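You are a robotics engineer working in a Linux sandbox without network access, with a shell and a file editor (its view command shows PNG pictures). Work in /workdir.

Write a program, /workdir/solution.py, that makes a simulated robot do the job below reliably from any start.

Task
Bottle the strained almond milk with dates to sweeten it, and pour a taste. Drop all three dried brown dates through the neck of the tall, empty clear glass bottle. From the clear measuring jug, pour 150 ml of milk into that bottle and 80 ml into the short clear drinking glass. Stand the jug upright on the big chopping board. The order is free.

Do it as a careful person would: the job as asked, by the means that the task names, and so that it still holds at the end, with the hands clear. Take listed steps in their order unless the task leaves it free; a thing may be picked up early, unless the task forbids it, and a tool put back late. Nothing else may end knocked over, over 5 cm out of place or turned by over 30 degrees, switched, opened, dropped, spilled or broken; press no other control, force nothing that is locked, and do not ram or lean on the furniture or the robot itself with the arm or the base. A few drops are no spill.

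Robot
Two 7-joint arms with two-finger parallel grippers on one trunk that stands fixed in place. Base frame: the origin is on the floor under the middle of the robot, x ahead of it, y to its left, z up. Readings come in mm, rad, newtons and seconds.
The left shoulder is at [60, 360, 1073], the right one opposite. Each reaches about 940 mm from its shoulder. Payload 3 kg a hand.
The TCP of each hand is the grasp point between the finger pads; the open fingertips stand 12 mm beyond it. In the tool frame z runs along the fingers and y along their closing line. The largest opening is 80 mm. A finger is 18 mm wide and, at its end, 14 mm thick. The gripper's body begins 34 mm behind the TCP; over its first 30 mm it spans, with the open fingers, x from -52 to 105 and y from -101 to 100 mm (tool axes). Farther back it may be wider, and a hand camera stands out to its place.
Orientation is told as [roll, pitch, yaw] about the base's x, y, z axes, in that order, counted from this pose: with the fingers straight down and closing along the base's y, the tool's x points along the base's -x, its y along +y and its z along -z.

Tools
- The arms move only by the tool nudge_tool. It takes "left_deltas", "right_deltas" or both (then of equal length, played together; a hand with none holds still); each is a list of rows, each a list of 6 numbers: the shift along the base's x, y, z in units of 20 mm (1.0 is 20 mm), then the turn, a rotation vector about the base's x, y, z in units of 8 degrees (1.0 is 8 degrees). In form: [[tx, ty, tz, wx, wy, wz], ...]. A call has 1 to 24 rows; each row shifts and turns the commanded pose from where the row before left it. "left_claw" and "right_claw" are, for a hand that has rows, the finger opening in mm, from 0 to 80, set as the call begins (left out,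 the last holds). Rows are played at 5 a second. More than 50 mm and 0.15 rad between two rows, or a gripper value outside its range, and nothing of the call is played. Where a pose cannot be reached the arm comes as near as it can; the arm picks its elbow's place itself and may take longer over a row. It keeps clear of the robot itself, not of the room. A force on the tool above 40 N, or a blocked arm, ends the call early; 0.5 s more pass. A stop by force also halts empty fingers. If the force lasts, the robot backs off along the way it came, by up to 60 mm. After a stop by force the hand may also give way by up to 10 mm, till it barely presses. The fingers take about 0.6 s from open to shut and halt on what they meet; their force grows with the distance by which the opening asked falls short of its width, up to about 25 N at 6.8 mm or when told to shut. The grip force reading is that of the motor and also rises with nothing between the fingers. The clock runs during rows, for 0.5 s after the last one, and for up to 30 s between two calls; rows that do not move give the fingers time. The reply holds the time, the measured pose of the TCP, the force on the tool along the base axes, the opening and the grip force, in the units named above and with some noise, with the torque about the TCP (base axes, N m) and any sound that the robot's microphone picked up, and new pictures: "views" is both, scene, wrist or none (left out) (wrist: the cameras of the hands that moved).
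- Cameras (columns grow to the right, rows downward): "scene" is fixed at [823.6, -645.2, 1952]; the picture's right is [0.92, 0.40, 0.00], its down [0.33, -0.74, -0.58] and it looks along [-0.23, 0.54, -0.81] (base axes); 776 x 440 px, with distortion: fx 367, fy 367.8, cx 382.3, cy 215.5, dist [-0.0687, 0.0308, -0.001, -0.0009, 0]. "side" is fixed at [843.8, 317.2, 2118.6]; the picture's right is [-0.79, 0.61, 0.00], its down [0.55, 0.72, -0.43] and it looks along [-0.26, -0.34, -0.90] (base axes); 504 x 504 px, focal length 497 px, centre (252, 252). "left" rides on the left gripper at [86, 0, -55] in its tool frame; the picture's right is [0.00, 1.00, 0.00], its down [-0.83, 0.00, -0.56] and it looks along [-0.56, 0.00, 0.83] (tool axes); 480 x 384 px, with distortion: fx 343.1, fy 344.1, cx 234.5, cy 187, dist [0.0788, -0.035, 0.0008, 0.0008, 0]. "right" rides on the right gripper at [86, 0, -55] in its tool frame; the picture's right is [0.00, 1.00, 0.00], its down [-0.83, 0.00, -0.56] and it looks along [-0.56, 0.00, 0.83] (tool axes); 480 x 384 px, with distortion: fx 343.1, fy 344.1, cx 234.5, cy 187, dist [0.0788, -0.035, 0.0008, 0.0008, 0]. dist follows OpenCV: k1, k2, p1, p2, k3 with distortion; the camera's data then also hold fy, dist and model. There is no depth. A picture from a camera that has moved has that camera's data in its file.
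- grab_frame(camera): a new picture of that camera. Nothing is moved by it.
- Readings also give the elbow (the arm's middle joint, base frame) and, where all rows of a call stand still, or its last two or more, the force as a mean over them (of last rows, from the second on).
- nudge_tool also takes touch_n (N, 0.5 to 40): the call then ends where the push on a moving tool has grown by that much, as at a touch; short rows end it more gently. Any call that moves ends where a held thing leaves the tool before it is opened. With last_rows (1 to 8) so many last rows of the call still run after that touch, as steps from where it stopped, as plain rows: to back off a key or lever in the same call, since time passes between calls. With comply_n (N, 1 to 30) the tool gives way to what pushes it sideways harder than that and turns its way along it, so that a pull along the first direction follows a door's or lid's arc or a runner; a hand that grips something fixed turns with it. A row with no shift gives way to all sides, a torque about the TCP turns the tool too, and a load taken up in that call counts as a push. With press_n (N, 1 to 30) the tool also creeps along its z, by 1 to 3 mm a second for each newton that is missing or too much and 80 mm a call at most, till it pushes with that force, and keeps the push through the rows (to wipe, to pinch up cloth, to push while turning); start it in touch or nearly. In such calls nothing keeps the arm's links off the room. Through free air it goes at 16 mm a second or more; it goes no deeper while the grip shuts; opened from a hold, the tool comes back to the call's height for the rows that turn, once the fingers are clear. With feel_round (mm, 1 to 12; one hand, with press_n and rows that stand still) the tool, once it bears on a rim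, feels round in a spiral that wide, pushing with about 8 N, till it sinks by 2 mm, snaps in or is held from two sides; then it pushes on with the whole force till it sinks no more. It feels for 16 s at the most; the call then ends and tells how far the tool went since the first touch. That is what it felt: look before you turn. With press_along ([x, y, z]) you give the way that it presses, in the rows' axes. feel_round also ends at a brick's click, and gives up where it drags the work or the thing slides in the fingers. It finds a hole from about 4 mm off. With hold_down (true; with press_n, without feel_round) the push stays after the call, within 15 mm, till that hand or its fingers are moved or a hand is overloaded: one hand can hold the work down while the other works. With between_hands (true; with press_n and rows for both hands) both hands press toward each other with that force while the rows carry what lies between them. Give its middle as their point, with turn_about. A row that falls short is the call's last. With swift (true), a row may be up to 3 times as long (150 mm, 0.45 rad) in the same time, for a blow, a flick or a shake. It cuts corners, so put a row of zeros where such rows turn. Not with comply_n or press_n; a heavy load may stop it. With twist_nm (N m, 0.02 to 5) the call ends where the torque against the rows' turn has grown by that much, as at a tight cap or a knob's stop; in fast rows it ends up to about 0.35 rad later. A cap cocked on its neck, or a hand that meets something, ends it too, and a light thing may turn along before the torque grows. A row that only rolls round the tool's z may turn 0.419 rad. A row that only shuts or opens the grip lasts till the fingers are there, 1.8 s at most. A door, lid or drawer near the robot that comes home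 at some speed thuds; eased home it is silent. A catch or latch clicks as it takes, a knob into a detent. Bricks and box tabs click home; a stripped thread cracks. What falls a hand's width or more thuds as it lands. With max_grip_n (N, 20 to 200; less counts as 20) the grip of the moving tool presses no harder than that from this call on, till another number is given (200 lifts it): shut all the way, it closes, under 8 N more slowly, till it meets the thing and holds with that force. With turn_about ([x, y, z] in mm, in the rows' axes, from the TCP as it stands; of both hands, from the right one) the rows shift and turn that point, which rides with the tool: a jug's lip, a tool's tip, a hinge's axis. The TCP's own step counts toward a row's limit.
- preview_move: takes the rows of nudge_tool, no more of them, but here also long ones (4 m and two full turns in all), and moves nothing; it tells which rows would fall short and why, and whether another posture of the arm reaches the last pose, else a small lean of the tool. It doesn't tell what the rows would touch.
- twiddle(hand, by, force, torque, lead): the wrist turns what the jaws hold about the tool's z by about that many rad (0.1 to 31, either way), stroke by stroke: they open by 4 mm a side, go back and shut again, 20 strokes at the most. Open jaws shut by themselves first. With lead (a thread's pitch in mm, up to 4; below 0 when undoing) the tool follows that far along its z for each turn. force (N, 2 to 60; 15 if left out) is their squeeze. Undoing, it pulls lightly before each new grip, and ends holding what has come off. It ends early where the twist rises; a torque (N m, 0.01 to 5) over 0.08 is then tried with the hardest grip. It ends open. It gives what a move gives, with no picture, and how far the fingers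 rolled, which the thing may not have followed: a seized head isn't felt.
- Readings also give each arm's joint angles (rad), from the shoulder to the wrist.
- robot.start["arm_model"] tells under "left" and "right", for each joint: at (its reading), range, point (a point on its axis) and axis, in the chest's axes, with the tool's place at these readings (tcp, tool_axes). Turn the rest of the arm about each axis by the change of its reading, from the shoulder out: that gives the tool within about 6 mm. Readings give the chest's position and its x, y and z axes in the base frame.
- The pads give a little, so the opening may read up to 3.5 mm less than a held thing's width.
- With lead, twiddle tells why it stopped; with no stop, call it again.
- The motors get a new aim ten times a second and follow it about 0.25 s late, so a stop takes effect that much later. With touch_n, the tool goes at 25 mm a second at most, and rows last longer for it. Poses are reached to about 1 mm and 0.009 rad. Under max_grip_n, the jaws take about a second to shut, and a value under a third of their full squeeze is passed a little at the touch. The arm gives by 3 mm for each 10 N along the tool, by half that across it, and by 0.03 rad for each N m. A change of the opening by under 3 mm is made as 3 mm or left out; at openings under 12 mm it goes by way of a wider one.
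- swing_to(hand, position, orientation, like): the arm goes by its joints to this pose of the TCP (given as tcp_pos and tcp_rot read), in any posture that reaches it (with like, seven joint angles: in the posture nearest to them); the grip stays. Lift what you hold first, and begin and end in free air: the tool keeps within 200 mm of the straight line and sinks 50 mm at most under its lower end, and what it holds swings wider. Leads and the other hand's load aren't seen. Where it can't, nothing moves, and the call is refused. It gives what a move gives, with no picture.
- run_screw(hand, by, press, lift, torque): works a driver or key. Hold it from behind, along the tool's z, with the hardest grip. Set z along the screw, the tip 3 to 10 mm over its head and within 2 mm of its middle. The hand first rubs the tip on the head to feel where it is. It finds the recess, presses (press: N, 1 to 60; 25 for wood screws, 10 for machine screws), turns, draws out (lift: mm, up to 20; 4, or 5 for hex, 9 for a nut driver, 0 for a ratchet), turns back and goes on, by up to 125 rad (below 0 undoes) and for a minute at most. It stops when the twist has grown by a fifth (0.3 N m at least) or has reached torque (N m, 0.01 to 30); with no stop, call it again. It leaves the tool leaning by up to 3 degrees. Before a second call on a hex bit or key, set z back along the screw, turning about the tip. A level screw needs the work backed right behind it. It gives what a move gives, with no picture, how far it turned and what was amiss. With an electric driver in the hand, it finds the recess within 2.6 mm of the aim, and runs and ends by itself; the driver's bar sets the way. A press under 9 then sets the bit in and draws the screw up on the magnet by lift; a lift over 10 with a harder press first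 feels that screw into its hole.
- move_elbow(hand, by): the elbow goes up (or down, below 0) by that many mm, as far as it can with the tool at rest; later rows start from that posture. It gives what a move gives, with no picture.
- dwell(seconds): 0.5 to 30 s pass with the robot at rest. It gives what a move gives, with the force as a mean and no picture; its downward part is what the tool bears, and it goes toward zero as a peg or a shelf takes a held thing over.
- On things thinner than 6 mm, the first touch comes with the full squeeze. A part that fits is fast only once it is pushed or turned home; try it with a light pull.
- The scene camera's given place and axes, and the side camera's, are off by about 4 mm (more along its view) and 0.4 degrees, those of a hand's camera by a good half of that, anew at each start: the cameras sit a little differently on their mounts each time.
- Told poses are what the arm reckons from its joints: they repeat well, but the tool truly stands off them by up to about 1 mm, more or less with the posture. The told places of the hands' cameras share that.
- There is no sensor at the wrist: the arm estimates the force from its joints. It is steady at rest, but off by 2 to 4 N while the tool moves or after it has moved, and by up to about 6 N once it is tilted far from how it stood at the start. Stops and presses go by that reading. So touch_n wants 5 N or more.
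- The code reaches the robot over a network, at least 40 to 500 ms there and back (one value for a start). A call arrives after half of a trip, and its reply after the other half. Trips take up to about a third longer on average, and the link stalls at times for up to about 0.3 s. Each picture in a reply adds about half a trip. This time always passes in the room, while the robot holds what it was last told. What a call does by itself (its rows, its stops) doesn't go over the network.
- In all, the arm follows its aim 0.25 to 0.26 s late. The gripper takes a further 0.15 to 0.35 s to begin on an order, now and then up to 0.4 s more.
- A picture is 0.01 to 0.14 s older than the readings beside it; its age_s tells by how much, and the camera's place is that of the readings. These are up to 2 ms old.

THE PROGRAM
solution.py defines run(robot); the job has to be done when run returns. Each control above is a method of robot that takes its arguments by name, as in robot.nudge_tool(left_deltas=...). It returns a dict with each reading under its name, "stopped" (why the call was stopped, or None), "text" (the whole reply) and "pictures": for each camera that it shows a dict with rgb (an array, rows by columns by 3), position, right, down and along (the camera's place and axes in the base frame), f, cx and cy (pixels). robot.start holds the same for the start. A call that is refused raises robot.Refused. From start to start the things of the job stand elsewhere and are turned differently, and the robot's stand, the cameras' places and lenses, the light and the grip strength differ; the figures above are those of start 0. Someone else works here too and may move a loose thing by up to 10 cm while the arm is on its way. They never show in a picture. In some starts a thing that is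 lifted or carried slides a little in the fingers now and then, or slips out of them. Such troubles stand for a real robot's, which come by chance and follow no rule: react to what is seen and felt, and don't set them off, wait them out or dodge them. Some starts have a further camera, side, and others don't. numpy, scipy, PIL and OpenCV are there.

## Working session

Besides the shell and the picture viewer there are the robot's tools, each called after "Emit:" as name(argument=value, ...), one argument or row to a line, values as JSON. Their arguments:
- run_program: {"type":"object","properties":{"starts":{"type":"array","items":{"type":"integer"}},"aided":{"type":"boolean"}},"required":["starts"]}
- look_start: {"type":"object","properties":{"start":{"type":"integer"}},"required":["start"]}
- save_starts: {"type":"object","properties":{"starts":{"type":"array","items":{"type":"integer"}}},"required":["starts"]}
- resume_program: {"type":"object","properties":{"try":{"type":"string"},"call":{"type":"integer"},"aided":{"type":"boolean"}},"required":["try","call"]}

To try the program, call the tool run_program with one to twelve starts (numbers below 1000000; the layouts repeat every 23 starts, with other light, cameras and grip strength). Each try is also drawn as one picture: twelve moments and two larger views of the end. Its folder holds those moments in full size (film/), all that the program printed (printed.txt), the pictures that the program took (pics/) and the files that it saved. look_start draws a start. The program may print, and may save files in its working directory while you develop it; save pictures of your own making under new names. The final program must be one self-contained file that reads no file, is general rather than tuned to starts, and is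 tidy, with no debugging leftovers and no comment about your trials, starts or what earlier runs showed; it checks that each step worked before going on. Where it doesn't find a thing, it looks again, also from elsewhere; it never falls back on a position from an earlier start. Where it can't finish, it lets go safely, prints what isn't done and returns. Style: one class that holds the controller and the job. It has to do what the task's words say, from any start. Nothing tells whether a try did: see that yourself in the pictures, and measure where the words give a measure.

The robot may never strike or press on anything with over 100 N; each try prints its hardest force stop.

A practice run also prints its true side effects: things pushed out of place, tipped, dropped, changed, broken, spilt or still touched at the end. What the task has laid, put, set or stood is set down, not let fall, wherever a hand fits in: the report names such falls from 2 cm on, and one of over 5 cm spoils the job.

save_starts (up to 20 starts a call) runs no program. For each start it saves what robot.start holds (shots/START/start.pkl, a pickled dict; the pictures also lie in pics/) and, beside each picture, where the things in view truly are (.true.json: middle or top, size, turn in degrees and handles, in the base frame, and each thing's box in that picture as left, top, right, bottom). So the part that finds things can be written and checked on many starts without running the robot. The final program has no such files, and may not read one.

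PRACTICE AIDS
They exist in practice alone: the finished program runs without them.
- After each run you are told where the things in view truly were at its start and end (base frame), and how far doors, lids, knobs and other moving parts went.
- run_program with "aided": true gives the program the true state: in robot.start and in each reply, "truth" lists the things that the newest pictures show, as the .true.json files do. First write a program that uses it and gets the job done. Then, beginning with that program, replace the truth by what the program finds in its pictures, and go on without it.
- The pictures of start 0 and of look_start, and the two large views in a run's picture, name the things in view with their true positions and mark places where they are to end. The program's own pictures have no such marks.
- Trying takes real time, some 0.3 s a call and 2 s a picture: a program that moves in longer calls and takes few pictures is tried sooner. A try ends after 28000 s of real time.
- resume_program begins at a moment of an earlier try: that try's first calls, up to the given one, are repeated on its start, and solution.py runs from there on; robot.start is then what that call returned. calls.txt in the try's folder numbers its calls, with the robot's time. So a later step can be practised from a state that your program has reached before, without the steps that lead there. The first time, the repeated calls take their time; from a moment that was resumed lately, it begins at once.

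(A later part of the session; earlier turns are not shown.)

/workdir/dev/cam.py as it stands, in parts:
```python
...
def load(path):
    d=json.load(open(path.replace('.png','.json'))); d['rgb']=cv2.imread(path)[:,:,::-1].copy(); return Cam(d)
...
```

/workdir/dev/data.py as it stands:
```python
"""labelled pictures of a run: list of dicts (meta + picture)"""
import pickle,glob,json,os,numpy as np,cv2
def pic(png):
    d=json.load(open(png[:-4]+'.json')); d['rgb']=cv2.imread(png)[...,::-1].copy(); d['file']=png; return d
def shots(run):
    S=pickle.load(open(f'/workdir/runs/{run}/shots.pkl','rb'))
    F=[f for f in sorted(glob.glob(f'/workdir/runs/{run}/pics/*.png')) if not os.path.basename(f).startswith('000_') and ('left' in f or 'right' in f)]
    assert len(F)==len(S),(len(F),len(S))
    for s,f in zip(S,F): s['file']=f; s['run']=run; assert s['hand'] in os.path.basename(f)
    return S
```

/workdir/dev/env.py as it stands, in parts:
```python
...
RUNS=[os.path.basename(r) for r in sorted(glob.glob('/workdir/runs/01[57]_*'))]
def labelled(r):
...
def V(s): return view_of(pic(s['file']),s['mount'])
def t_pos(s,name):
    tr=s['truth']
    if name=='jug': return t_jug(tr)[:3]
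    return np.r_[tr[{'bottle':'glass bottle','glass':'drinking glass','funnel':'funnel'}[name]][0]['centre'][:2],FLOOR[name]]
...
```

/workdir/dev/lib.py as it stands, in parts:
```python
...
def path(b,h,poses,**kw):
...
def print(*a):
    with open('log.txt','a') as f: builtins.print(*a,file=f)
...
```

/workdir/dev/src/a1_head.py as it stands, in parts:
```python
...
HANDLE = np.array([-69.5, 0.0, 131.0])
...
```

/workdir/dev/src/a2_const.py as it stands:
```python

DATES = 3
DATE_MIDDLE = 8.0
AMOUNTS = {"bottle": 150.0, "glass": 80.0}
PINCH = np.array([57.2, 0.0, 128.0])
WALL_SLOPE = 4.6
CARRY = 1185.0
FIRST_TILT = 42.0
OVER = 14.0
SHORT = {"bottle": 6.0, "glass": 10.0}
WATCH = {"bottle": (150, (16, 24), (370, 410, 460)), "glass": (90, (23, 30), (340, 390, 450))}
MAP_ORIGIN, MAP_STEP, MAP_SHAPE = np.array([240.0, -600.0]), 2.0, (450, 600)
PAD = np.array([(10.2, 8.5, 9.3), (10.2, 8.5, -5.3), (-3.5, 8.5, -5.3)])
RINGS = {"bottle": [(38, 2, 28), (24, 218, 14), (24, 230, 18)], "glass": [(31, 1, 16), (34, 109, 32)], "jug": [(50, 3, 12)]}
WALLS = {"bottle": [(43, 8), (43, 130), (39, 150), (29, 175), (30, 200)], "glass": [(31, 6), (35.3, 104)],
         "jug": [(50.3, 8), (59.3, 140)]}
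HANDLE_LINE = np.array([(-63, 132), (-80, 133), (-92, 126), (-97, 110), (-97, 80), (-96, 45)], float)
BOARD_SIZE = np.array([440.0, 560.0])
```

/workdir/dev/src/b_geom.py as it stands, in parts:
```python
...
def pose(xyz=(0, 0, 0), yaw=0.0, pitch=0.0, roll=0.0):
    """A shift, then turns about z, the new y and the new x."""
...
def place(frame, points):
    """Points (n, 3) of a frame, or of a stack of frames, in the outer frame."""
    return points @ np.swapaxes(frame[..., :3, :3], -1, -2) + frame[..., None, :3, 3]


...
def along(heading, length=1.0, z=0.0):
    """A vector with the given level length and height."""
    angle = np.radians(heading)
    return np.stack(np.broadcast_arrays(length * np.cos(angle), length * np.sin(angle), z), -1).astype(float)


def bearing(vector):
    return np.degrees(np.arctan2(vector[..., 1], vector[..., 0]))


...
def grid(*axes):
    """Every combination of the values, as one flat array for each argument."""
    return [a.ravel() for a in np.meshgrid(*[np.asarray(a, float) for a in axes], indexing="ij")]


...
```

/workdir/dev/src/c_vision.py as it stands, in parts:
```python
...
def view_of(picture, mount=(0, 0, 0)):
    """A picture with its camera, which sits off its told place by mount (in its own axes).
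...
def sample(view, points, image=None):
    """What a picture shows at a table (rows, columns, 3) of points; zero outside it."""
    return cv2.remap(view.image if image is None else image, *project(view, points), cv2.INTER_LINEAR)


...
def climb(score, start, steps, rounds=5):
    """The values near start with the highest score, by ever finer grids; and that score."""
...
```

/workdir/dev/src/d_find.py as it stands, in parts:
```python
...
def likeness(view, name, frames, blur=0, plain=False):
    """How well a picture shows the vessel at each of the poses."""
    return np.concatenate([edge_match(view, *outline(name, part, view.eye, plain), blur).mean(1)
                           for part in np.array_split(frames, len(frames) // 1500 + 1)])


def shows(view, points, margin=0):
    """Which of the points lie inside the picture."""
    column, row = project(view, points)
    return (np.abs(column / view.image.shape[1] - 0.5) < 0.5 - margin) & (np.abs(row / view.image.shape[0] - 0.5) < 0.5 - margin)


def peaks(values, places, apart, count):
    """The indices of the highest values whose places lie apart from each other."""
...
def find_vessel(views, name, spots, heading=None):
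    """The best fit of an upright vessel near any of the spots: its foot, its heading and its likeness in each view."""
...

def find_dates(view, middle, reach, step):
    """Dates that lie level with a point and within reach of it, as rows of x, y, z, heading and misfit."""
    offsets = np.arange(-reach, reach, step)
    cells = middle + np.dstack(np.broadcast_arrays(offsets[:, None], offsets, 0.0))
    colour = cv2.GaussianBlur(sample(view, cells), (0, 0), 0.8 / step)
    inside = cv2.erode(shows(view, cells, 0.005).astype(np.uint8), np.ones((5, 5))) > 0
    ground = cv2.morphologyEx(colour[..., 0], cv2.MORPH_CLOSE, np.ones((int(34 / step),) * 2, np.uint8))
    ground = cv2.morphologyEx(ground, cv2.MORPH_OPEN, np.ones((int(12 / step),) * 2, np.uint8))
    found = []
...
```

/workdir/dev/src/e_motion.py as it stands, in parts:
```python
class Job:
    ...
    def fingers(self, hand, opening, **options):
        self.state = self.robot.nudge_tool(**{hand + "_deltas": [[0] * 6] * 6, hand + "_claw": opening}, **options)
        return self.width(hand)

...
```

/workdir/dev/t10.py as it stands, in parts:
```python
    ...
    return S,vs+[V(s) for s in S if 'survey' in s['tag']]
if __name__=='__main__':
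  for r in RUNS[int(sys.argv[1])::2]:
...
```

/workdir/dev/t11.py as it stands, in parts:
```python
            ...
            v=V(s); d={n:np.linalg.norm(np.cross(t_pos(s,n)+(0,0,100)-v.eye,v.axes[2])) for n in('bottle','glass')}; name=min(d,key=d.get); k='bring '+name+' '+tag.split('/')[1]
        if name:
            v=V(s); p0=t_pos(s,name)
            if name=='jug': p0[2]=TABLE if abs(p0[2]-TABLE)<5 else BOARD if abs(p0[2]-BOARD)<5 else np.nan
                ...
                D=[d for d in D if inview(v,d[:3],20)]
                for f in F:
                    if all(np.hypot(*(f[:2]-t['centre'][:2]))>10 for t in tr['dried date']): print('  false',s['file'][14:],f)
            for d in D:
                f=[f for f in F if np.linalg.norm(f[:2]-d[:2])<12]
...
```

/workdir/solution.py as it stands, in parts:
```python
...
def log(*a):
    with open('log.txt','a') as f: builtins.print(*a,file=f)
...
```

View /workdir/dev/v.png

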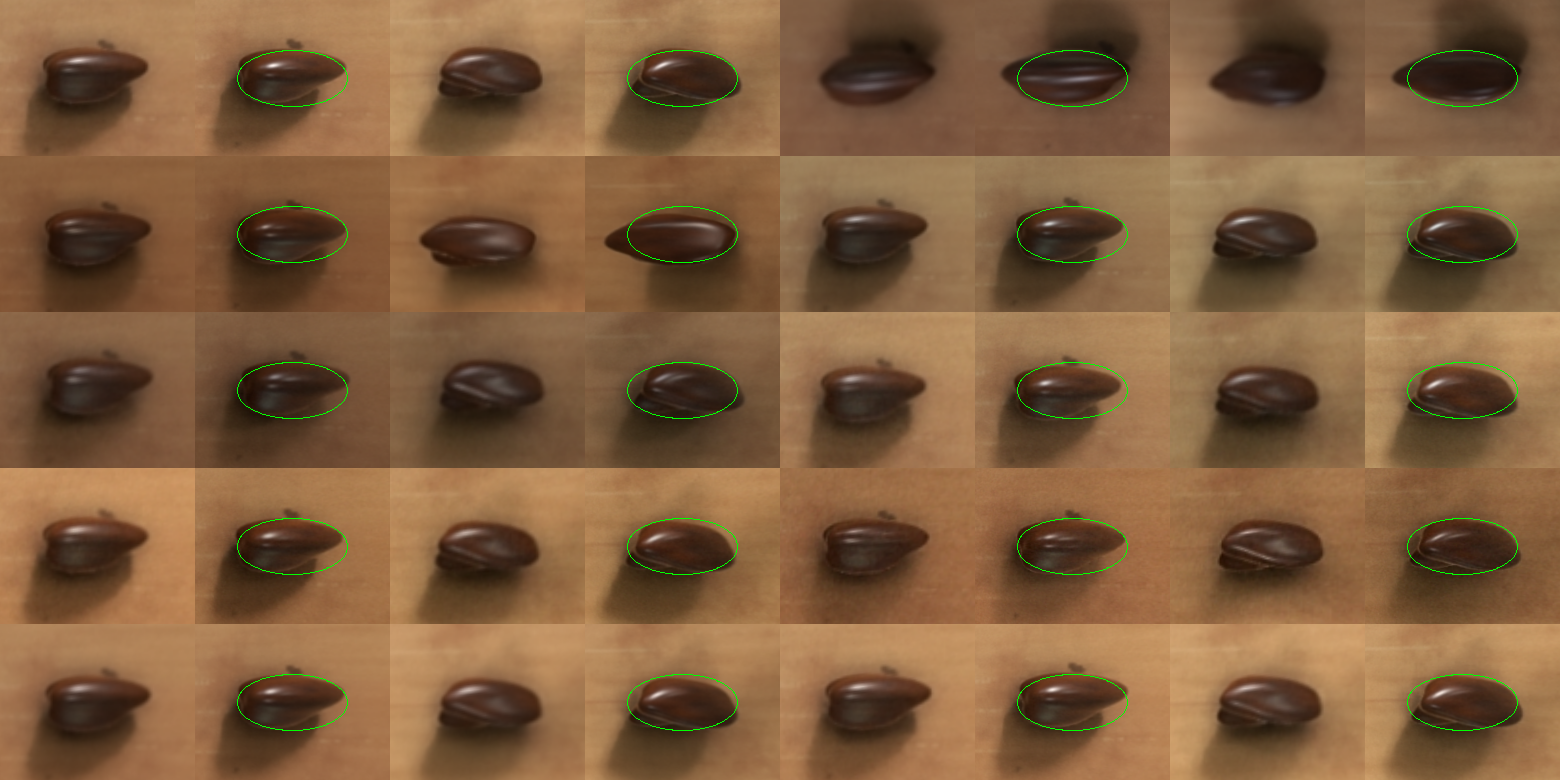

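```bash
cd /workdir/dev; python3 - <<'E'
p='src/d_find.py'; s=open(p).read()
i=s.index('def find_dates')
s=s[:i]+'''def date_like(colour, step):
    """For each cell of a level picture, how much darker and redder than its ground it is; shadows are olive."""
    red, green, blue = np.moveaxis(np.log(colour + 8), -1, 0)
    size = int(34 / step) | 1
    ground = cv2.morphologyEx(cv2.blur(red, (size // 6,) * 2), cv2.MORPH_CLOSE, np.ones((size, size), np.uint8))
    olive = cv2.GaussianBlur(2 * green - red - blue, (0, 0), 0.7 / step)
    weight = np.exp(8 * np.minimum(red - ground, 0))
    usual = cv2.blur(olive * weight, (2 * size,) * 2) / cv2.blur(weight, (2 * size,) * 2)
    return np.clip((ground - red - 0.2) / 0.3, 0, 1) * np.clip((usual - olive + 0.04) / 0.2, 0, 1)


def find_dates(view, middle, reach, step):
    """Dates that lie level with a point and within reach of it, as rows of x, y, z, heading and misfit."""
    offsets = np.arange(-reach, reach, step)
    cells = middle + np.dstack(np.broadcast_arrays(offsets[:, None], offsets, 0.0))
    inside = shows(view, cells, 0.01)
    evidence = date_like(cv2.GaussianBlur(sample(view, cells), (0, 0), 0.7 / step), step)
    found = []
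    for least in (0.3, 0.5, 0.7):
        mask = cv2.morphologyEx((evidence > least).astype(np.uint8), cv2.MORPH_OPEN, np.ones((3, 3), np.uint8))
        for contour in cv2.findContours(mask, cv2.RETR_EXTERNAL, cv2.CHAIN_APPROX_NONE)[0]:
            hull = cv2.convexHull(contour)
            moments = cv2.moments(hull)
            if not 330 < moments["m00"] * step ** 2 < 1150 or not inside[contour[:, 0, 1], contour[:, 0, 0]].all():
                continue
            centre = middle + np.array([moments["m01"], moments["m10"], 0]) / moments["m00"] * step - (reach, reach, 0)
            spread = np.array([[moments["mu02"], moments["mu11"]], [moments["mu11"], moments["mu20"]]]) / moments["m00"]
            slant = (centre - view.eye)[:2] / (view.eye[2] - centre[2]) * DATE_MIDDLE
            values, vectors = np.linalg.eigh(4 * spread * step ** 2 - np.outer(slant, slant))
            width, length = 2 * np.sqrt(np.maximum(values, 1)) + step
            blob = cv2.fillConvexPoly(np.zeros(mask.shape, np.uint8), hull, 1)
            near, far = (cv2.dilate(blob, np.ones((int(gap / step) | 1,) * 2, np.uint8)) for gap in (7, 20))
            misfit = (((length - 39) / 5) ** 2 + ((width - 19) / 3.5) ** 2 + ((1 - mask[blob > 0].mean()) / 0.2) ** 2
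                      + (evidence[far > near].mean() / 0.1) ** 2)
            found.append(np.r_[centre, bearing(vectors[:, 1]), misfit])
    found = np.reshape(found, (-1, 5))
    found = found[found[:, 4] < 7]
    return found[peaks(-found[:, 4], found[:, :2], 14, 9)]
'''
open(p,'w').write(s)
s=open('t11.py').read()
s=s.replace("        if name:\n","        if name and len(sys.argv)<3:\n").replace("for f in F:\n","for f in F:\n                    if (abs(place(np.linalg.inv(pose(tr['big chopping board'][0]['centre'],tr['big chopping board'][0]['yaw'])),f[None,:3])[0,:2])>(270,210)[::-1]).any() or np.hypot(*(f[:2]-b[:2]))<55: continue\n")
open('t11.py','w').write(s)
E
(timeout 550 python3 t11.py 0 d > /tmp/a.txt 2>&1 &  timeout 550 python3 t11.py 1 d > /tmp/b.txt 2>&1; wait); cat /tmp/a.txt /tmp/b.txt | cut -c1-170 | head -70
```

```text
  miss 015_start28/pics/005_left.png date survey [ 503. -152.  928.  -85.]
  false 015_start28/pics/010_right.png [ 339.38   -4.67  928.   -155.59    5.22]
  false 015_start28/pics/010_right.png [ 350.72  -37.4   928.   -160.35    6.08]
  miss 015_start30/pics/007_right.png date survey [ 831. -211.  928.  105.]
  false 015_start30/pics/009_right.png [ 874.71 -138.49  928.    124.64    5.5 ]
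  false 015_start35/pics/002_left.png [ 918.36 -241.54  928.   -164.63    2.01]
  miss 015_start35/pics/002_left.png date survey [759. -71. 928.  90.]
  false 015_start35/pics/009_right.png [ 928.95 -222.74  928.     70.39    5.87]
  miss 015_start38/pics/002_left.png date survey [ 842. -148.  928.   91.]
  false 015_start42/pics/010_right.png [ 861.4  -243.17  928.    146.08    5.88]
  false 017_start23/pics/002_left.png [ 919.94 -232.42  928.   -145.46    4.73]
  false 017_start23/pics/004_left.png [ 694.09 -185.96  928.    118.87    4.21]
  false 017_start23/pics/007_right.png [ 926.7  -223.72  928.     92.09    5.08]
  false 017_start34/pics/002_left.png [ 913.98 -236.64  928.   -145.62    4.27]
  false 017_start34/pics/004_left.png [ 479.85 -160.56  928.    132.25    4.07]
  false 017_start39/pics/009_right.png [ 930.01 -220.48  928.     71.08    6.41]
  false 017_start51/pics/005_left.png [ 352.33  -37.45  928.   -149.36    4.53]
  miss 017_start51/pics/005_left.png date survey [ 502. -152.  928.  -85.]
  false 017_start51/pics/009_right.png [ 334.73    1.66  928.   -144.24    5.84]
date hi                      51 mean [-0.56  0.48  1.88  0.81  0.01] sd [1.24 1.54 4.78 0.58] max [ 3.75  3.96 11.2   2.13]
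date lo                      51 mean [-0.11  0.69  2.35  1.07  0.01] sd [2.   1.14 4.2  0.72] max [4.98 3.02 8.14 3.02]
date survey                  77 mean [-2.79 -1.29 -4.11  1.45  0.05] sd [2.19 1.77 6.43 1.29] max [ 7.62  4.5  22.08  6.09]
  miss 015_start29/pics/002_left.png date survey [ 842. -198.  928.   91.]
  false 015_start40/pics/006_right.png [ 920.31 -271.64  928.     82.64    5.85]
  miss 015_start43/pics/002_left.png date survey [809. -21. 928.  90.]
  false 017_start26/pics/009_right.png [ 922.63 -207.31  928.    146.11    4.37]
  false 017_start33/pics/007_right.png [ 890.16 -244.74  928.     55.5     3.38]
  false 017_start33/pics/010_right.png [ 890.13 -233.44  928.    103.41    5.37]
  false 017_start36/pics/007_right.png [ 875.36 -273.8   928.     56.54    2.11]
  false 017_start47/pics/002_left.png [ 911.67 -243.01  928.    172.96    6.22]
  false 017_start47/pics/004_left.png [ 698.58 -209.56  928.     88.63    6.11]
  false 017_start53/pics/004_left.png [ 495.88 -148.41  928.    101.4     3.82]
  false 017_start53/pics/007_right.png [ 913.95 -273.37  928.    161.34    3.93]
  false 017_start53/pics/007_right.png [ 967.92 -202.39  928.     96.92    5.66]
  miss 017_start53/pics/007_right.png date survey [ 831. -211.  928.  105.]
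date hi                      37 mean [-1.07  0.14 -0.95  0.44  0.01] sd [1.54 1.02 3.   0.26] max [4.16 2.58 6.58 1.35]
date lo                      37 mean [-1.03  0.47  0.96  0.61  0.01] sd [2.16 1.06 4.39 0.32] max [5.2  2.45 8.26 1.37]
date survey                  81 mean [-3.02 -1.19 -3.99  1.91  0.04] sd [2.22 1.56 7.11 1.49] max [ 9.02  5.47 23.29  6.42]
```

```bash
cd /workdir/dev; cat > t13.py <<'E'
from env import *
def near(p,r=12,s=4):
    x,y=grid(*[np.arange(-r,r+1,s)]*2); return p+np.c_[x,y,0*x]
def series(r,name):
    S=labelled(r); idx=[i for i,s in enumerate(S) if s['note'].startswith(name)]
    if not idx: return None
    vs=[V(S[i]) for i in (idx[0]-2,idx[0]-1)]
    p,_,l=find_vessel(vs,name,near(t_pos(S[idx[0]],name)))
    return p,[S[i] for i in idx],p-t_pos(S[idx[0]],name)
if __name__=='__main__':
  name=sys.argv[1]; R={'bottle':41,'glass':29.5}[name]; rows=[]
  for r in RUNS[12:]:
    p,S,e=series(r,name); print(r,e); ims=[]
    for s in ([S[0],S[2],S[3],S[-2],S[-1]] if name=='bottle' else [S[0],S[1],S[2],S[-2],S[-1]]):
        v=V(s); A,Z=np.meshgrid(np.linspace(-85,85,150),np.arange(75,-10,-.5))
        P=p+along(bearing(v.eye-p)+np.degrees(np.arcsin(A/86)),R,Z); im=sample(v,P); im=np.clip(im*200/np.percentile(im,97),0,255)[...,::-1].astype(np.uint8).copy()
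        for z in range(0,70,10): cv2.line(im,(0,(75-z)*2),(5,(75-z)*2),(0,0,255),1)
        ims.append(im)
    cv2.putText(ims[0],r[-2:],(8,12),0,0.4,(0,255,0),1); rows.append(np.hstack(ims))
  cv2.imwrite('v.png' if name=='bottle' else 'v2.png',np.hstack([np.vstack(rows[:6]),np.vstack(rows[6:])]))
E
python3 t13.py bottle | tr '\n' ' '; echo; python3 t13.py glass | tr '\n' ' '
```

```text
017_start23 [ 0.   -1.88  0.  ] 017_start26 [0.   0.94 0.  ] 017_start31 [ 0.   -0.94  0.  ] 017_start33 [ 1.56 -3.69  0.  ] 017_start34 [-0.62 -1.56  0.  ] 017_start36 [0.   0.31 0.  ] 017_start39 [0.31 0.62 0.  ] 017_start41 [-0.31 -1.25  0.  ] 017_start44 [1.56 0.62 0.  ] 017_start47 [0.31 0.62 0.  ] 017_start51 [ 2.12 -2.44  0.  ] 017_start53 [1.88 0.62 0.  ] 
017_start23 [1.25 1.25 0.  ] 017_start26 [0.31 2.75 0.  ] 017_start31 [2.62 1.44 0.  ] 017_start33 [ 3.06 -1.25  0.  ] 017_start34 [-1.88 -1.25  0.  ] 017_start36 [0.62 1.25 0.  ] 017_start39 [2.12 3.06 0.  ] 017_start41 [1.5  2.75 0.  ] 017_start44 [-0.31 -0.31  0.  ] 017_start47 [-1.88 -0.94  0.  ] 017_start51 [-1.25  1.81  0.  ] 017_start53 [1.25 0.31 0.  ] 
```

View /workdir/dev/v.png

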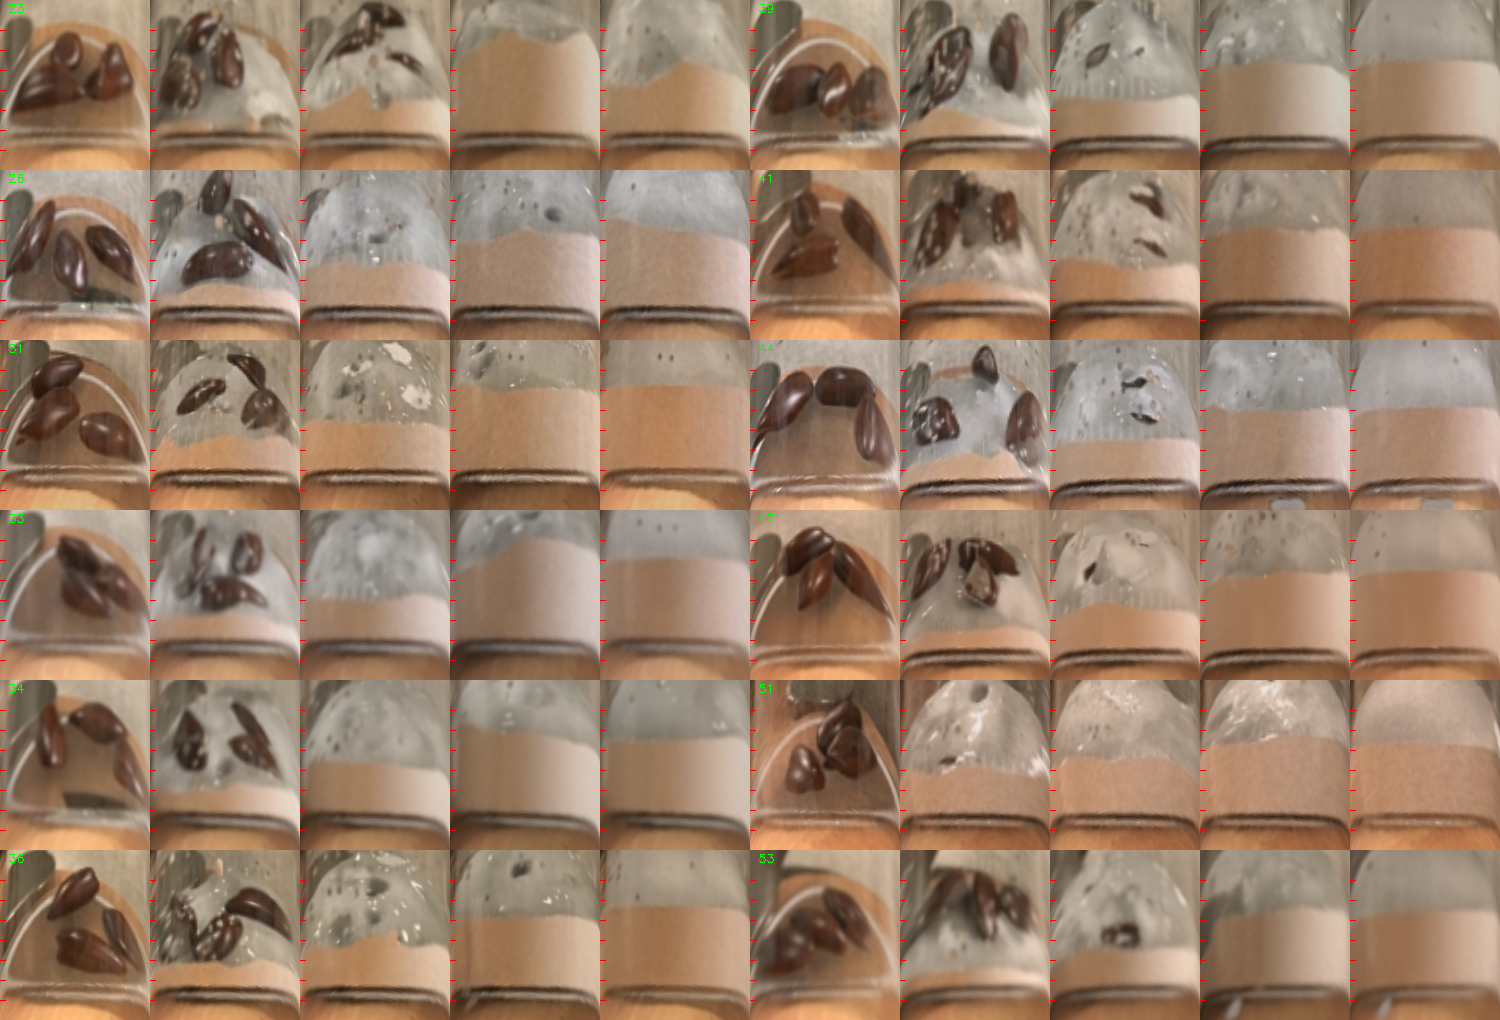

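View /workdir/dev/v2.png

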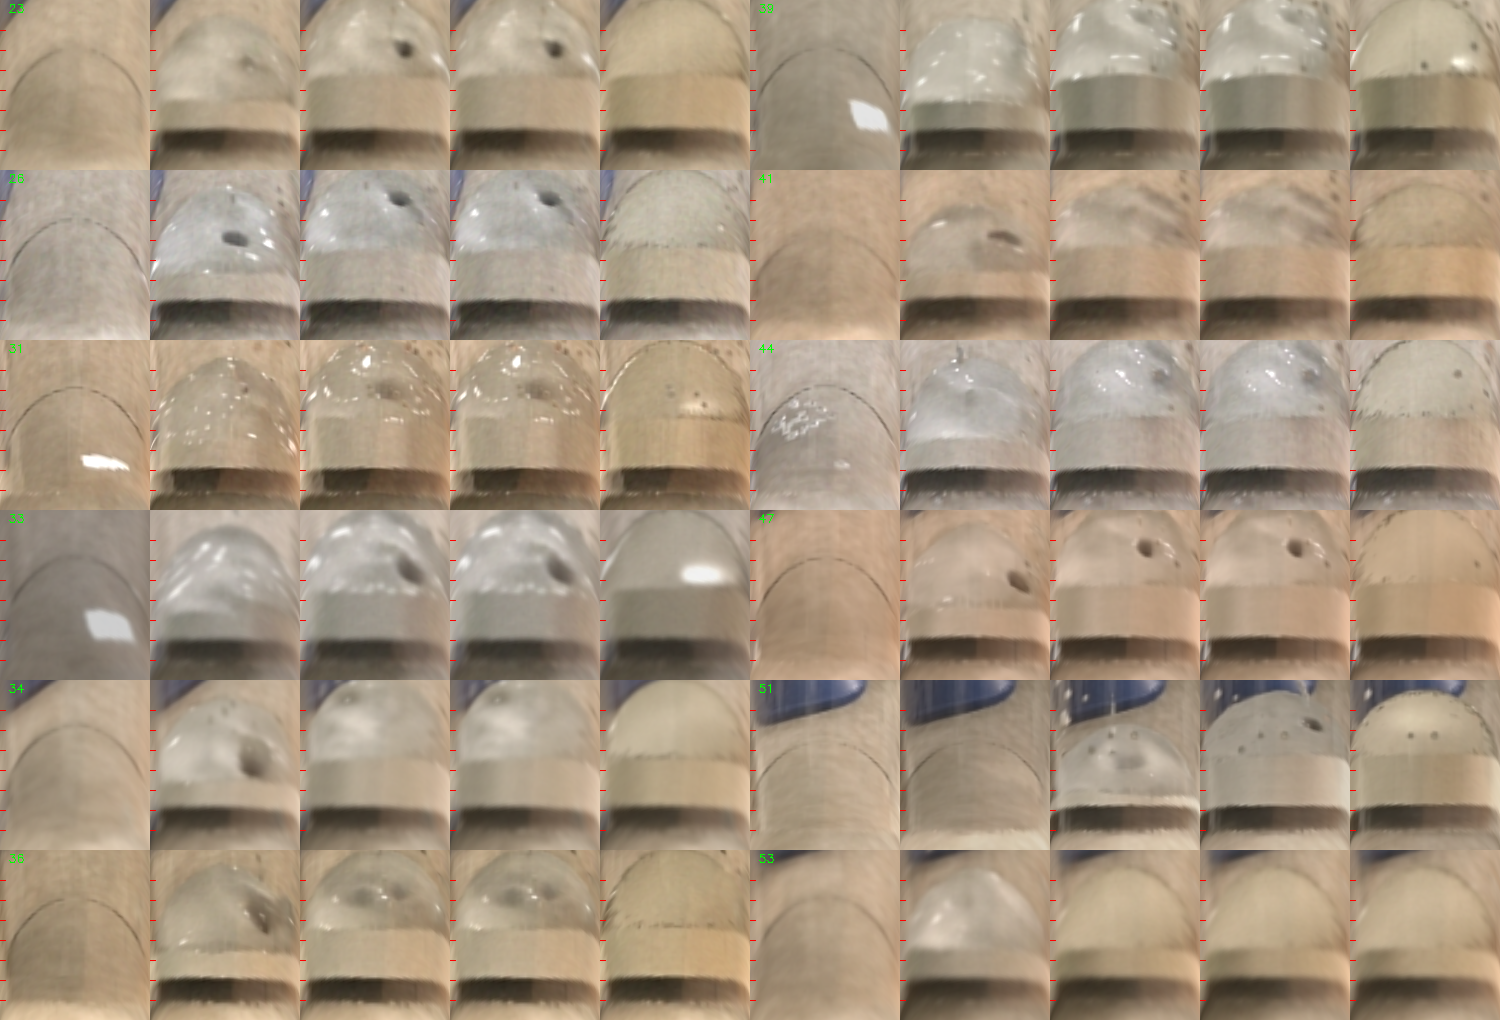

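```bash
cd /workdir/dev; cat >> src/a2_const.py <<'E'
INSIDE = {"bottle": (41.0, 10.0), "glass": (29.5, 10.0)}
E
cat >> src/d_find.py <<'E'


def slid(rows):
    """The jug's pose in its former frame after it has slid forward and upward and turned in the fingers."""
    return pose(HANDLE + np.insert(rows[:, :2], 1, 0, 1), pitch=rows[:, 2]) @ pose(-HANDLE)


def find_held_jug(views, jug):
    """The change of pose (see slid) that fits the pictures of the held jug best, and its likeness."""
    def score(rows, blur=0):
        return (sum(likeness(view, "jug", jug @ slid(rows), blur) for view in views)
                - 0.0012 * (rows[:, :2] ** 2).sum(1) - 0.0002 * rows[:, 2] ** 2)

    trials = np.transpose(grid([0, -3, 3], [0, -3, 3], np.arange(-16, 16.1, 1.0)))
    return climb(score, trials[score(trials, 1).argmax()], (1, 1, 0.5), 3)


# ---------------------------------------------------------------------------------- measuring milk

HEIGHTS = np.arange(-2, 75, 0.25)


def near_wall(view, name, foot):
    """The log colours of the wall that faces the camera, by HEIGHTS and in 15 upright strips."""
    angles = bearing(view.eye - foot) + np.linspace(-58, 58, 75)
    wall = np.log(sample(view, foot + along(angles, INSIDE[name][0], HEIGHTS[:, None])) + 8)
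    return wall.reshape(len(HEIGHTS), 15, 5, 3).mean(2)


def summit(values, index):
    """The height of a peak, between the samples."""
    a, b, c = values[np.clip([index - 1, index, index + 1], 0, len(values) - 1)]
    return HEIGHTS[index] + 0.125 * np.clip((a - c) / min(a - 2 * b + c, -1e-9), -1, 1)


def milk_depth(wall, empty, name, most):
    """How deep the milk stands at a wall, from the dark edge under it to the first edge above that."""
    rise, rise_empty = (ndimage.gaussian_filter1d(np.median(w.mean(2), 1), 3, order=1) * 4 for w in (wall, empty))
    floor = np.argmax((rise - np.maximum(rise_empty, 0)) * (np.abs(HEIGHTS - INSIDE[name][1]) < 4.5))
    if rise[floor] - max(rise_empty[floor], 0) < 0.045:
        return 0.0
    change = ndimage.gaussian_filter1d(ndimage.gaussian_filter1d(wall, 0.8, 1), 3.5, 0, order=1) * 4
    grey = change.mean(2, keepdims=True)
    strength = np.sqrt(grey[..., 0] ** 2 + 6 * ((change - grey) ** 2).mean(2))
    first, last = floor + 14, np.searchsorted(HEIGHTS, HEIGHTS[floor] + max(most, 6))
    edge = (strength / (strength + 0.02))[first:last]
    below = np.maximum.accumulate(np.vstack([np.zeros((22, 15)), edge[8:]]))[:len(edge)]
    gain = edge - 0.8 * below
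    bend = 0.035 * np.abs(np.subtract.outer(HEIGHTS[first:last], HEIGHTS[first:last])) ** 1.5
    totals = [gain[:, 0]]
    for strip in gain.T[1:]:
        totals.append(strip + (totals[-1] - bend).max(1))
    line = [totals[-1].argmax()]
    for total in totals[-2::-1]:
        line.append((total - bend[line[-1]]).argmax())
    return HEIGHTS[first + np.array(line)].mean() - summit(rise, floor)
E
cat > t14.py <<'E'
from env import *
from t13 import series
for name in ('bottle','glass'):
  for r in RUNS:
    x=series(r,name)
    if x is None: continue
    p,S,e=x; vs=[V(s) for s in S]; E=near_wall(vs[0],name,p); t0=time.time()
    d=[milk_depth(near_wall(v,name,p),E,name,55) for v in vs]; t1=time.time(); J=[]
    for s,v in zip(S,vs):
        jug=s['tcp'][s['holder']]@np.linalg.inv(s['grip']); row,q=find_held_jug([v],jug); F=jug@slid(row[None])[0]
        c=place(F,np.array([[-17,0,72.]]))[0]; J.append(np.r_[jug[:3,:3].T@(c-s['truth']['measuring jug'][0]['centre']),row[2],q])
    J=np.array(J); print(name,r[-2:],np.round(d,1),'| err',J[:,[0,2]].mean(0).round(1),J[:,[0,2]].std(0).round(1),'pitch',J[:,3].round(1),'q %.2f'%J[:,4].min(),'%.2f %.2f'%((t1-t0)/len(S),(time.time()-t1)/len(S)))
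F=sorted(glob.glob('/workdir/runs/018_start44/pics/*_right.png'),key=lambda f:int(os.path.basename(f).split('_')[0]))[1:]
p,S,e=series('017_start44','bottle'); E=near_wall(V(S[0]),'bottle',p)
print(np.round([milk_depth(near_wall(view_of(pic(f),S[0]['mount']),'bottle',p),E,'bottle',55) for f in F[:60]+F[60:300:12]],1))
E
timeout 550 python3 t14.py
```

```text
bottle 23 [ 0.   0.   4.9  3.4 20.9 43.4 25.8] | err [-1.6  1.5] [0.6 0.7] pitch [-0.2  1.1  0.4  0.4 -0.5  0.6  0.5] q 0.32 0.00 0.01
bottle 26 [ 0.   4.8  8.3 20.  29.6 34.8 38.1] | err [-1.6  0.8] [0.6 0.5] pitch [-0.9  0.  -0.8 -0.5  0.9  1.1 -0.1] q 0.29 0.00 0.01
bottle 31 [ 0.   4.9 14.2 23.3 33.  40.2 40.3] | err [-2.6  1.3] [0.8 1. ] pitch [ 0.6  0.4  0.1  0.2 -0.4  0.2 -1.1] q 0.23 0.00 0.01
bottle 33 [ 0.   0.   9.5 19.5 31.6 43.3 37.9] | err [-2.1  1.7] [0.5 0.3] pitch [ 0.   0.5  0.4 -0.6  0.1 -0.4  0. ] q 0.26 0.00 0.01
bottle 34 [ 0.   4.6 10.2 22.9 31.8 38.1 35.2] | err [-0.7  0.4] [0.7 0.8] pitch [2.6 1.8 2.2 1.2 1.5 2.1 1.9] q 0.35 0.00 0.01
bottle 36 [ 0.   7.7 10.3 20.7 26.4 34.4 37.8] | err [-1.9  0.9] [0.4 0.3] pitch [ 0.  -0.5  0.1 -0.4  0.1 -0.5 -0.5] q 0.30 0.00 0.01
bottle 39 [ 0.   3.6  7.8 17.9 25.6 34.7 36.6] | err [-1.6 -0.1] [0.5 0.6] pitch [-0.2 -0.5 -0.6 -0.8  0.4 -0.4 -1.4] q 0.33 0.00 0.01
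bottle 41 [ 0.   0.   7.4 17.6 26.2 33.6 34.1] | err [-2.5  1.1] [0.4 0.5] pitch [ 0.2  0.  -1.  -0.9  0.5  0.  -0.9] q 0.28 0.00 0.01
bottle 44 [ 0.   0.   8.5 19.  21.1 34.6 34.5] | err [-0.7 -0.9] [0.8 0.9] pitch [ 0.5 -0.8 -0.8 -0.5  0.8 -0.9 -0.6] q 0.24 0.00 0.01
bottle 47 [ 0.   3.8  8.3 18.9 29.2 36.1 37.1] | err [0.1 0.3] [0.4 0.8] pitch [-1.1 -0.6 -0.9 -0.5 -0.1 -0.9 -0.5] q 0.36 0.00 0.01
bottle 51 [ 0.  10.7 20.4 26.3 36.5 33.7] | err [-3.2  3.3] [0.6 0.5] pitch [-0.4 -0.9 -0.8 -0.5  0.2 -0.1] q 0.24 0.00 0.01
bottle 53 [ 0.   0.   7.3 16.4 27.5 33.9 33.9] | err [-1.7  0.8] [0.9 0.9] pitch [-0.1  0.8  0.2  0.2 -0.1  0.  -0.8] q 0.28 0.00 0.01
glass 27 [0.  0.  6.  3.4 3.4] | err [-1.1 -0.8] [0.8 0.4] pitch [ 0.1  0.6 -0.4  0.8  0.1] q 0.36 0.00 0.02
glass 28 [ 0.   0.   4.8  3.7 27.7] | err [0.1 0.4] [1.  0.7] pitch [-0.1  0.4  0.1  0.6  0.2] q 0.38 0.00 0.01
glass 29 [0.  0.  6.6 3.9 3.4] | err [-0.4  1. ] [1.2 0.7] pitch [-0.6 -0.6  0.6  1.2 -2.2] q 0.48 0.00 0.01
glass 38 [0.  3.7 3.4 3.4 3.5] | err [-0.1  0.8] [1.5 0.7] pitch [ 1.6  1.8 -0.5  0.1  0.6] q 0.44 0.00 0.01
glass 40 [ 0.   0.   5.4 28.2 29.3] | err [ 0.1 -0.8] [0.4 0.4] pitch [-0.4 -0.9 -0.8 -0.9 -0.2] q 0.42 0.00 0.01
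glass 23 [ 0.   7.6 26.7  3.4] | err [-1.6  0.7] [0.5 1. ] pitch [-0.9 -0.6  0.4  0.1] q 0.39 0.00 0.01
glass 26 [ 0.  13.5 25.3  3.5] | err [-1.8 -0.5] [0.3 1.2] pitch [ 0.8  0.6 -0.5  0.4] q 0.37 0.00 0.01
glass 31 [ 0.   4.4 26.   3.6] | err [-1.7  1.4] [0.7 0.3] pitch [-1.9 -0.4 -0.1 -0.6] q 0.44 0.00 0.01
glass 33 [ 0.   3.5  3.5 24.9] | err [0.6 1.7] [1.  0.5] pitch [-0.4  0.2 -0.6 -2.1] q 0.37 0.00 0.01
glass 34 [ 0.  12.1 23.  22.5] | err [ 0.2 -0.9] [0.5 0.8] pitch [2.  1.5 2.  2.8] q 0.36 0.00 0.01
glass 36 [ 0.  13.6 24.6 24.2] | err [-1.2  0.9] [0.2 0.5] pitch [-0.8  0.5  0.  -1. ] q 0.42 0.00 0.01
glass 39 [ 0.  13.4 26.6 26.3] | err [-2.8  0.6] [0.7 0.5] pitch [-0.8 -0.8 -0.1 -0.9] q 0.41 0.00 0.01
glass 41 [ 0.  12.  25.1  3.5] | err [-1.8  0.9] [0.6 0.4] pitch [ 1.1 -1.  -0.9 -1.5] q 0.35 0.00 0.01
glass 44 [ 0.  14.6  4.1  3.6] | err [-0.7  0.2] [0.6 0.4] pitch [-1.4 -1.   0.5 -1.6] q 0.41 0.00 0.01
glass 47 [ 0.  14.1 25.6 26.5] | err [-1.  -0.2] [0.9 1. ] pitch [ 0.1  0.1  0.1 -1.2] q 0.43 0.00 0.01
glass 51 [ 0.   0.   6.3 25.3 25.5] | err [-3.9 -0.5] [0.8 0.5] pitch [-0.4  0.1  0.   0.2  0.5] q 0.38 0.00 0.01
glass 53 [ 0.  13.3 13.6 13.7] | err [-0.5  0.7] [0.5 1.3] pitch [ 0.6  0.4 -4.5 -4.6] q 0.39 0.00 0.01
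[11.4  9.5 13.4 14.3 12.3 19.6 14.9 18.2 17.2 18.3 18.4 19.1 19.  17.6 20.5 19.  20.8 20.1 20.3 22.4 21.5 21.1 23.6 22.6 21.2 21.2 21.5 22.1 22.7 22.7 22.5 22.6 23.2 23.5 23.5 23.  23.1 23.6 23.3
 24.6 23.2 23.1 23.7 24.  24.  23.2 23.4 22.3 22.8 23.7 23.3 22.9 24.6 23.1 22.7 23.4 23.5 23.8 23.5 24.1 23.4 23.2 23.4 24.  23.9 23.9 24.  23.9 23.9 23.9 23.9 23.5 23.7 23.8 24.  23.9 23.9 23.9
 23.6 23.8]
```

```bash
cd /workdir/dev; cat > t15.py <<'E'
from env import *
from t13 import series
C=[]
for name in ('bottle','glass'):
  for r in RUNS:
    x=series(r,name)
    if x is None: continue
    p,S,e=x; C.append((name,r,p,[(pic(s['file']),s['mount']) for s in S]))
pickle.dump(C,open('/tmp/pour.pkl','wb'))
E
python3 t15.py; cat > t16.py <<'E'
from env import *
C=pickle.load(open('/tmp/pour.pkl','rb')); ims=[]
for name,r,p,P in C:
    if name!='glass': continue
    v=view_of(*P[-1]); o=[]
    for back,R in ((0,29.5),(180,30.5)):
        A,Z=np.meshgrid(np.linspace(-65,65,90),np.arange(55,0,-1/3)); im=np.log(sample(v,p+along(bearing(v.eye-p)+back+A*(1 if not back else -1),R,Z))+8)
        o.append(np.clip(128+(im-np.median(im[30:120],(0,1)))*600,0,255)[...,::-1].astype(np.uint8))
    im=np.hstack(o).copy()
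    for z in range(0,55,10): cv2.line(im,(86,(55-z)*3),(94,(55-z)*3),(0,0,255),1)
    cv2.putText(im,r[-2:]+' %d'%np.degrees(np.arctan2(v.eye[2]-p[2]-35,np.hypot(*(v.eye-p)[:2]))),(8,12),0,0.4,(0,255,0),1); ims.append(np.pad(im,((0,3),(0,6),(0,0))))
ims.append(ims[0]*0)
cv2.imwrite('v.png',cv2.resize(np.vstack([np.hstack(ims[i:i+6]) for i in (0,6,12)]),None,fx=1.3,fy=1.3))
E
python3 t16.py
```

```text
(no output)
```

View /workdir/dev/v.png

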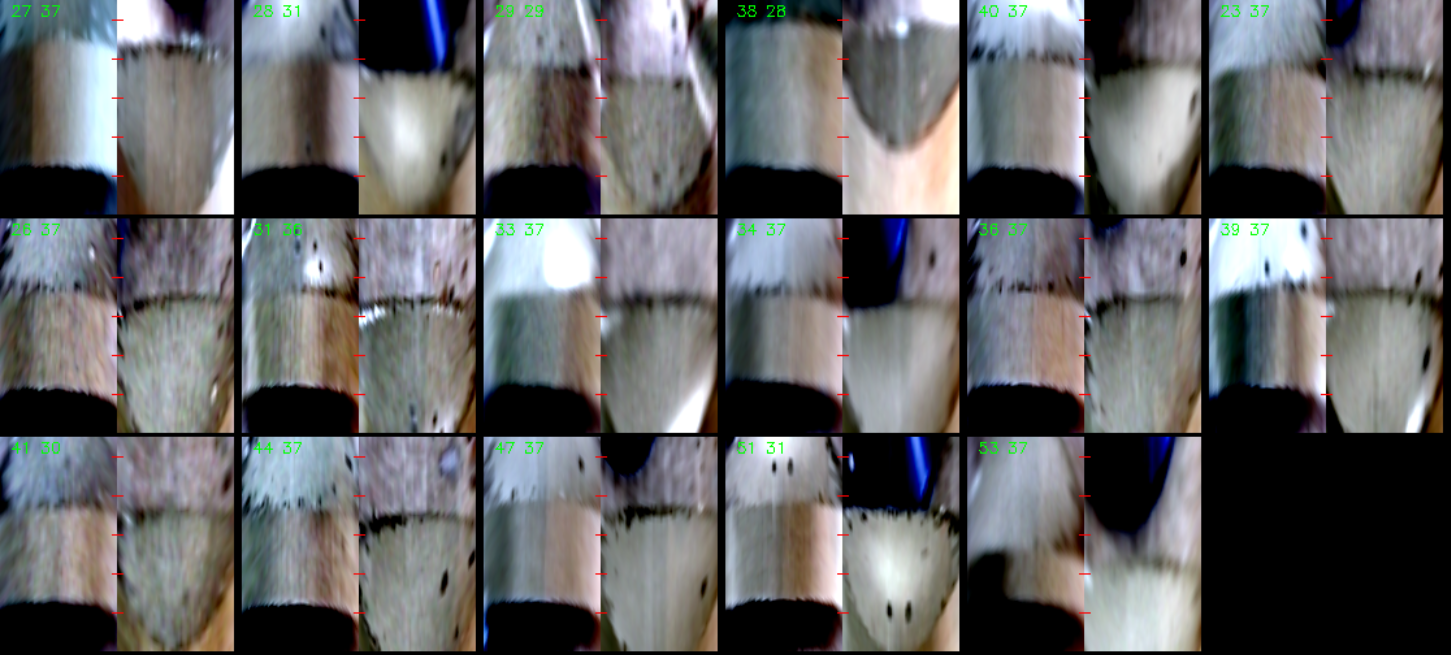

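```bash
cd /workdir/dev; sed -i 's/^INSIDE = .*/INSIDE = {"bottle": (40.0, 10.0), "glass": (28.5, 10.0)}/' src/a2_const.py; python3 - <<'E'
p='src/d_find.py'; s=open(p).read()
i=s.index('def near_wall')
s=s[:i]+'''def walls_of(view, name, foot):
    """The log colours of a vessel's near and far wall, by HEIGHTS and in 15 upright strips."""
    angles = bearing(view.eye - foot) + np.linspace(-55, 55, 75)
    walls = [np.log(sample(view, foot + along(angles + turn, INSIDE[name][0], HEIGHTS[:, None])) + 8) for turn in (0, 180)]
    return np.reshape(walls, (2, len(HEIGHTS), 15, 5, 3)).mean(3)


def milk_depth(walls, empty, name, most):
    """How deep the milk stands: from the dark edge under it to the first edge above, which may be wavy."""
    rise, rise_empty = (4 * ndimage.gaussian_filter1d(np.median(w[0].mean(2), 1), 3, order=1) for w in (walls, empty))
    gained = (rise - np.maximum(rise_empty, 0)) * (np.abs(HEIGHTS - INSIDE[name][1]) < 4.5)
    if gained.max() < 0.045:
        return 0.0
    weights = np.maximum(rise / rise[gained.argmax()] - 0.6, 0) * (np.abs(HEIGHTS - HEIGHTS[gained.argmax()]) < 2.5)
    floor = np.average(HEIGHTS, weights=weights)
    change = 4 * ndimage.gaussian_filter(walls, (0, 4, 0.9, 0), order=(0, 1, 0, 0))
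    grey = change.mean(3, keepdims=True)
    strength = np.sqrt(grey[..., 0] ** 2 + 8 * ((change - grey) ** 2).mean(3))
    span = (HEIGHTS > floor + 2) & (HEIGHTS < floor + max(most, 8))
    near, far = (strength / (strength + 0.015))[:, span]
    near *= np.maximum.accumulate(np.diff(near, axis=0, prepend=1) > 0)
    below = np.maximum.accumulate(np.vstack([np.zeros((16, 15)), near]))[:len(near)]
    gain = near - 0.6 * below + 0.5 * ndimage.maximum_filter1d(np.median(far, 1), 17)[:, None]
    bend = 0.05 * np.abs(np.subtract.outer(HEIGHTS[span], HEIGHTS[span])) ** 1.3
    totals = [gain[:, 0]]
    for strip in gain.T[1:]:
        totals.append(strip + (totals[-1] - bend).max(1))
    line = [totals[-1].argmax()]
    for total in totals[-2::-1]:
        line.append((total - bend[line[-1]]).argmax())
    return HEIGHTS[span][line].mean() - floor
'''
open(p,'w').write(s)
E
cat > t14.py <<'E'
from env import *
C=pickle.load(open('/tmp/pour.pkl','rb')); o=''
for k,(name,r,p,P) in enumerate(C):
    W=[walls_of(view_of(*x),name,p) for x in P]
    o+=f"{name[0]}{r[-2:]} {np.round([milk_depth(w,W[0],name,55) for w in W[1:]],1)}".ljust(46)+'\n'*(k%3==2)
print(o)
F=sorted(glob.glob('/workdir/runs/018_start44/pics/*_right.png'),key=lambda f:int(os.path.basename(f).split('_')[0]))[1:]
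name,r,p,P=[c for c in C if c[1]=='017_start44'][0]; E=walls_of(view_of(*P[0]),'bottle',p)
d=[milk_depth(walls_of(view_of(pic(f),P[0][1]),'bottle',p),E,'bottle',55) for f in F[:60]+F[60:300:12]]; print(np.round(d,1))
E
timeout 550 python3 t14.py
```

```text
b23 [ 0.   7.5 13.2 22.6 45.  27.5]           b26 [ 3.2  8.6 20.3 29.9 34.8 38. ]           b31 [ 5.5 13.8 23.3 33.  40.3 41.3]           
b33 [ 0.   9.1 19.4 33.3 43.7 38.8]           b34 [ 6.5 10.4 22.9 31.9 38.2 35.2]           b36 [ 5.2  9.5 21.  26.7 34.3 38.9]           
b39 [ 3.6  7.7 18.2 25.9 35.3 36.9]           b41 [ 0.   7.2 17.5 26.1 34.9 35.3]           b44 [ 0.   8.6 19.4 21.7 34.9 35.2]           
b47 [ 4.7  8.  19.3 29.3 36.3 37.8]           b51 [11.  23.1 26.7 36.8 35. ]                b53 [ 0.   7.3 16.6 27.3 34.6 34.8]           
g27 [ 0.  10.6 32.  32.9]                     g28 [ 0.   9.1 27.6 28.3]                     g29 [ 0.   6.9  7.7 26.5]                     
g38 [ 6.7 18.5 37.7 38.7]                     g40 [ 0.   8.  28.1 29.8]                     g23 [14.5 27.5 27.5]                          
g26 [13.7 25.6 27. ]                          g31 [13.3 26.2 25.4]                          g33 [15.9 23.4 25.7]                          
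g34 [12.9 24.2 24. ]                          g36 [14.1 25.  25. ]                          g39 [13.7 26.6 26.8]                          
g41 [12.2 25.5 25.4]                          g44 [14.7 26.1 26.3]                          g47 [15.6 25.7 26.8]                          
g51 [ 0.   6.  25.2 25.4]                     g53 [13.7 13.9 13.9]                          
[11.3 10.4 13.6 14.9 12.3 19.9 15.2 18.3 17.5 18.3 18.8 19.3 19.4 17.9 20.7 19.2 21.2 20.4 20.6 22.6 21.8 21.4 23.6 22.9 21.6 21.5 21.8 22.3 22.8 22.7 22.6 22.9 23.5 23.8 24.  23.3 23.4 23.8 23.3
 24.9 23.5 23.5 24.  24.4 24.2 23.7 23.7 22.5 23.1 23.8 23.6 23.2 24.8 23.4 23.2 23.6 23.9 24.1 23.7 24.3 23.5 24.  24.2 24.7 24.8 24.6 24.8 24.7 24.7 24.5 24.7 24.3 24.6 24.8 24.7 24.6 24.7 24.5
 24.5 24.5]
```

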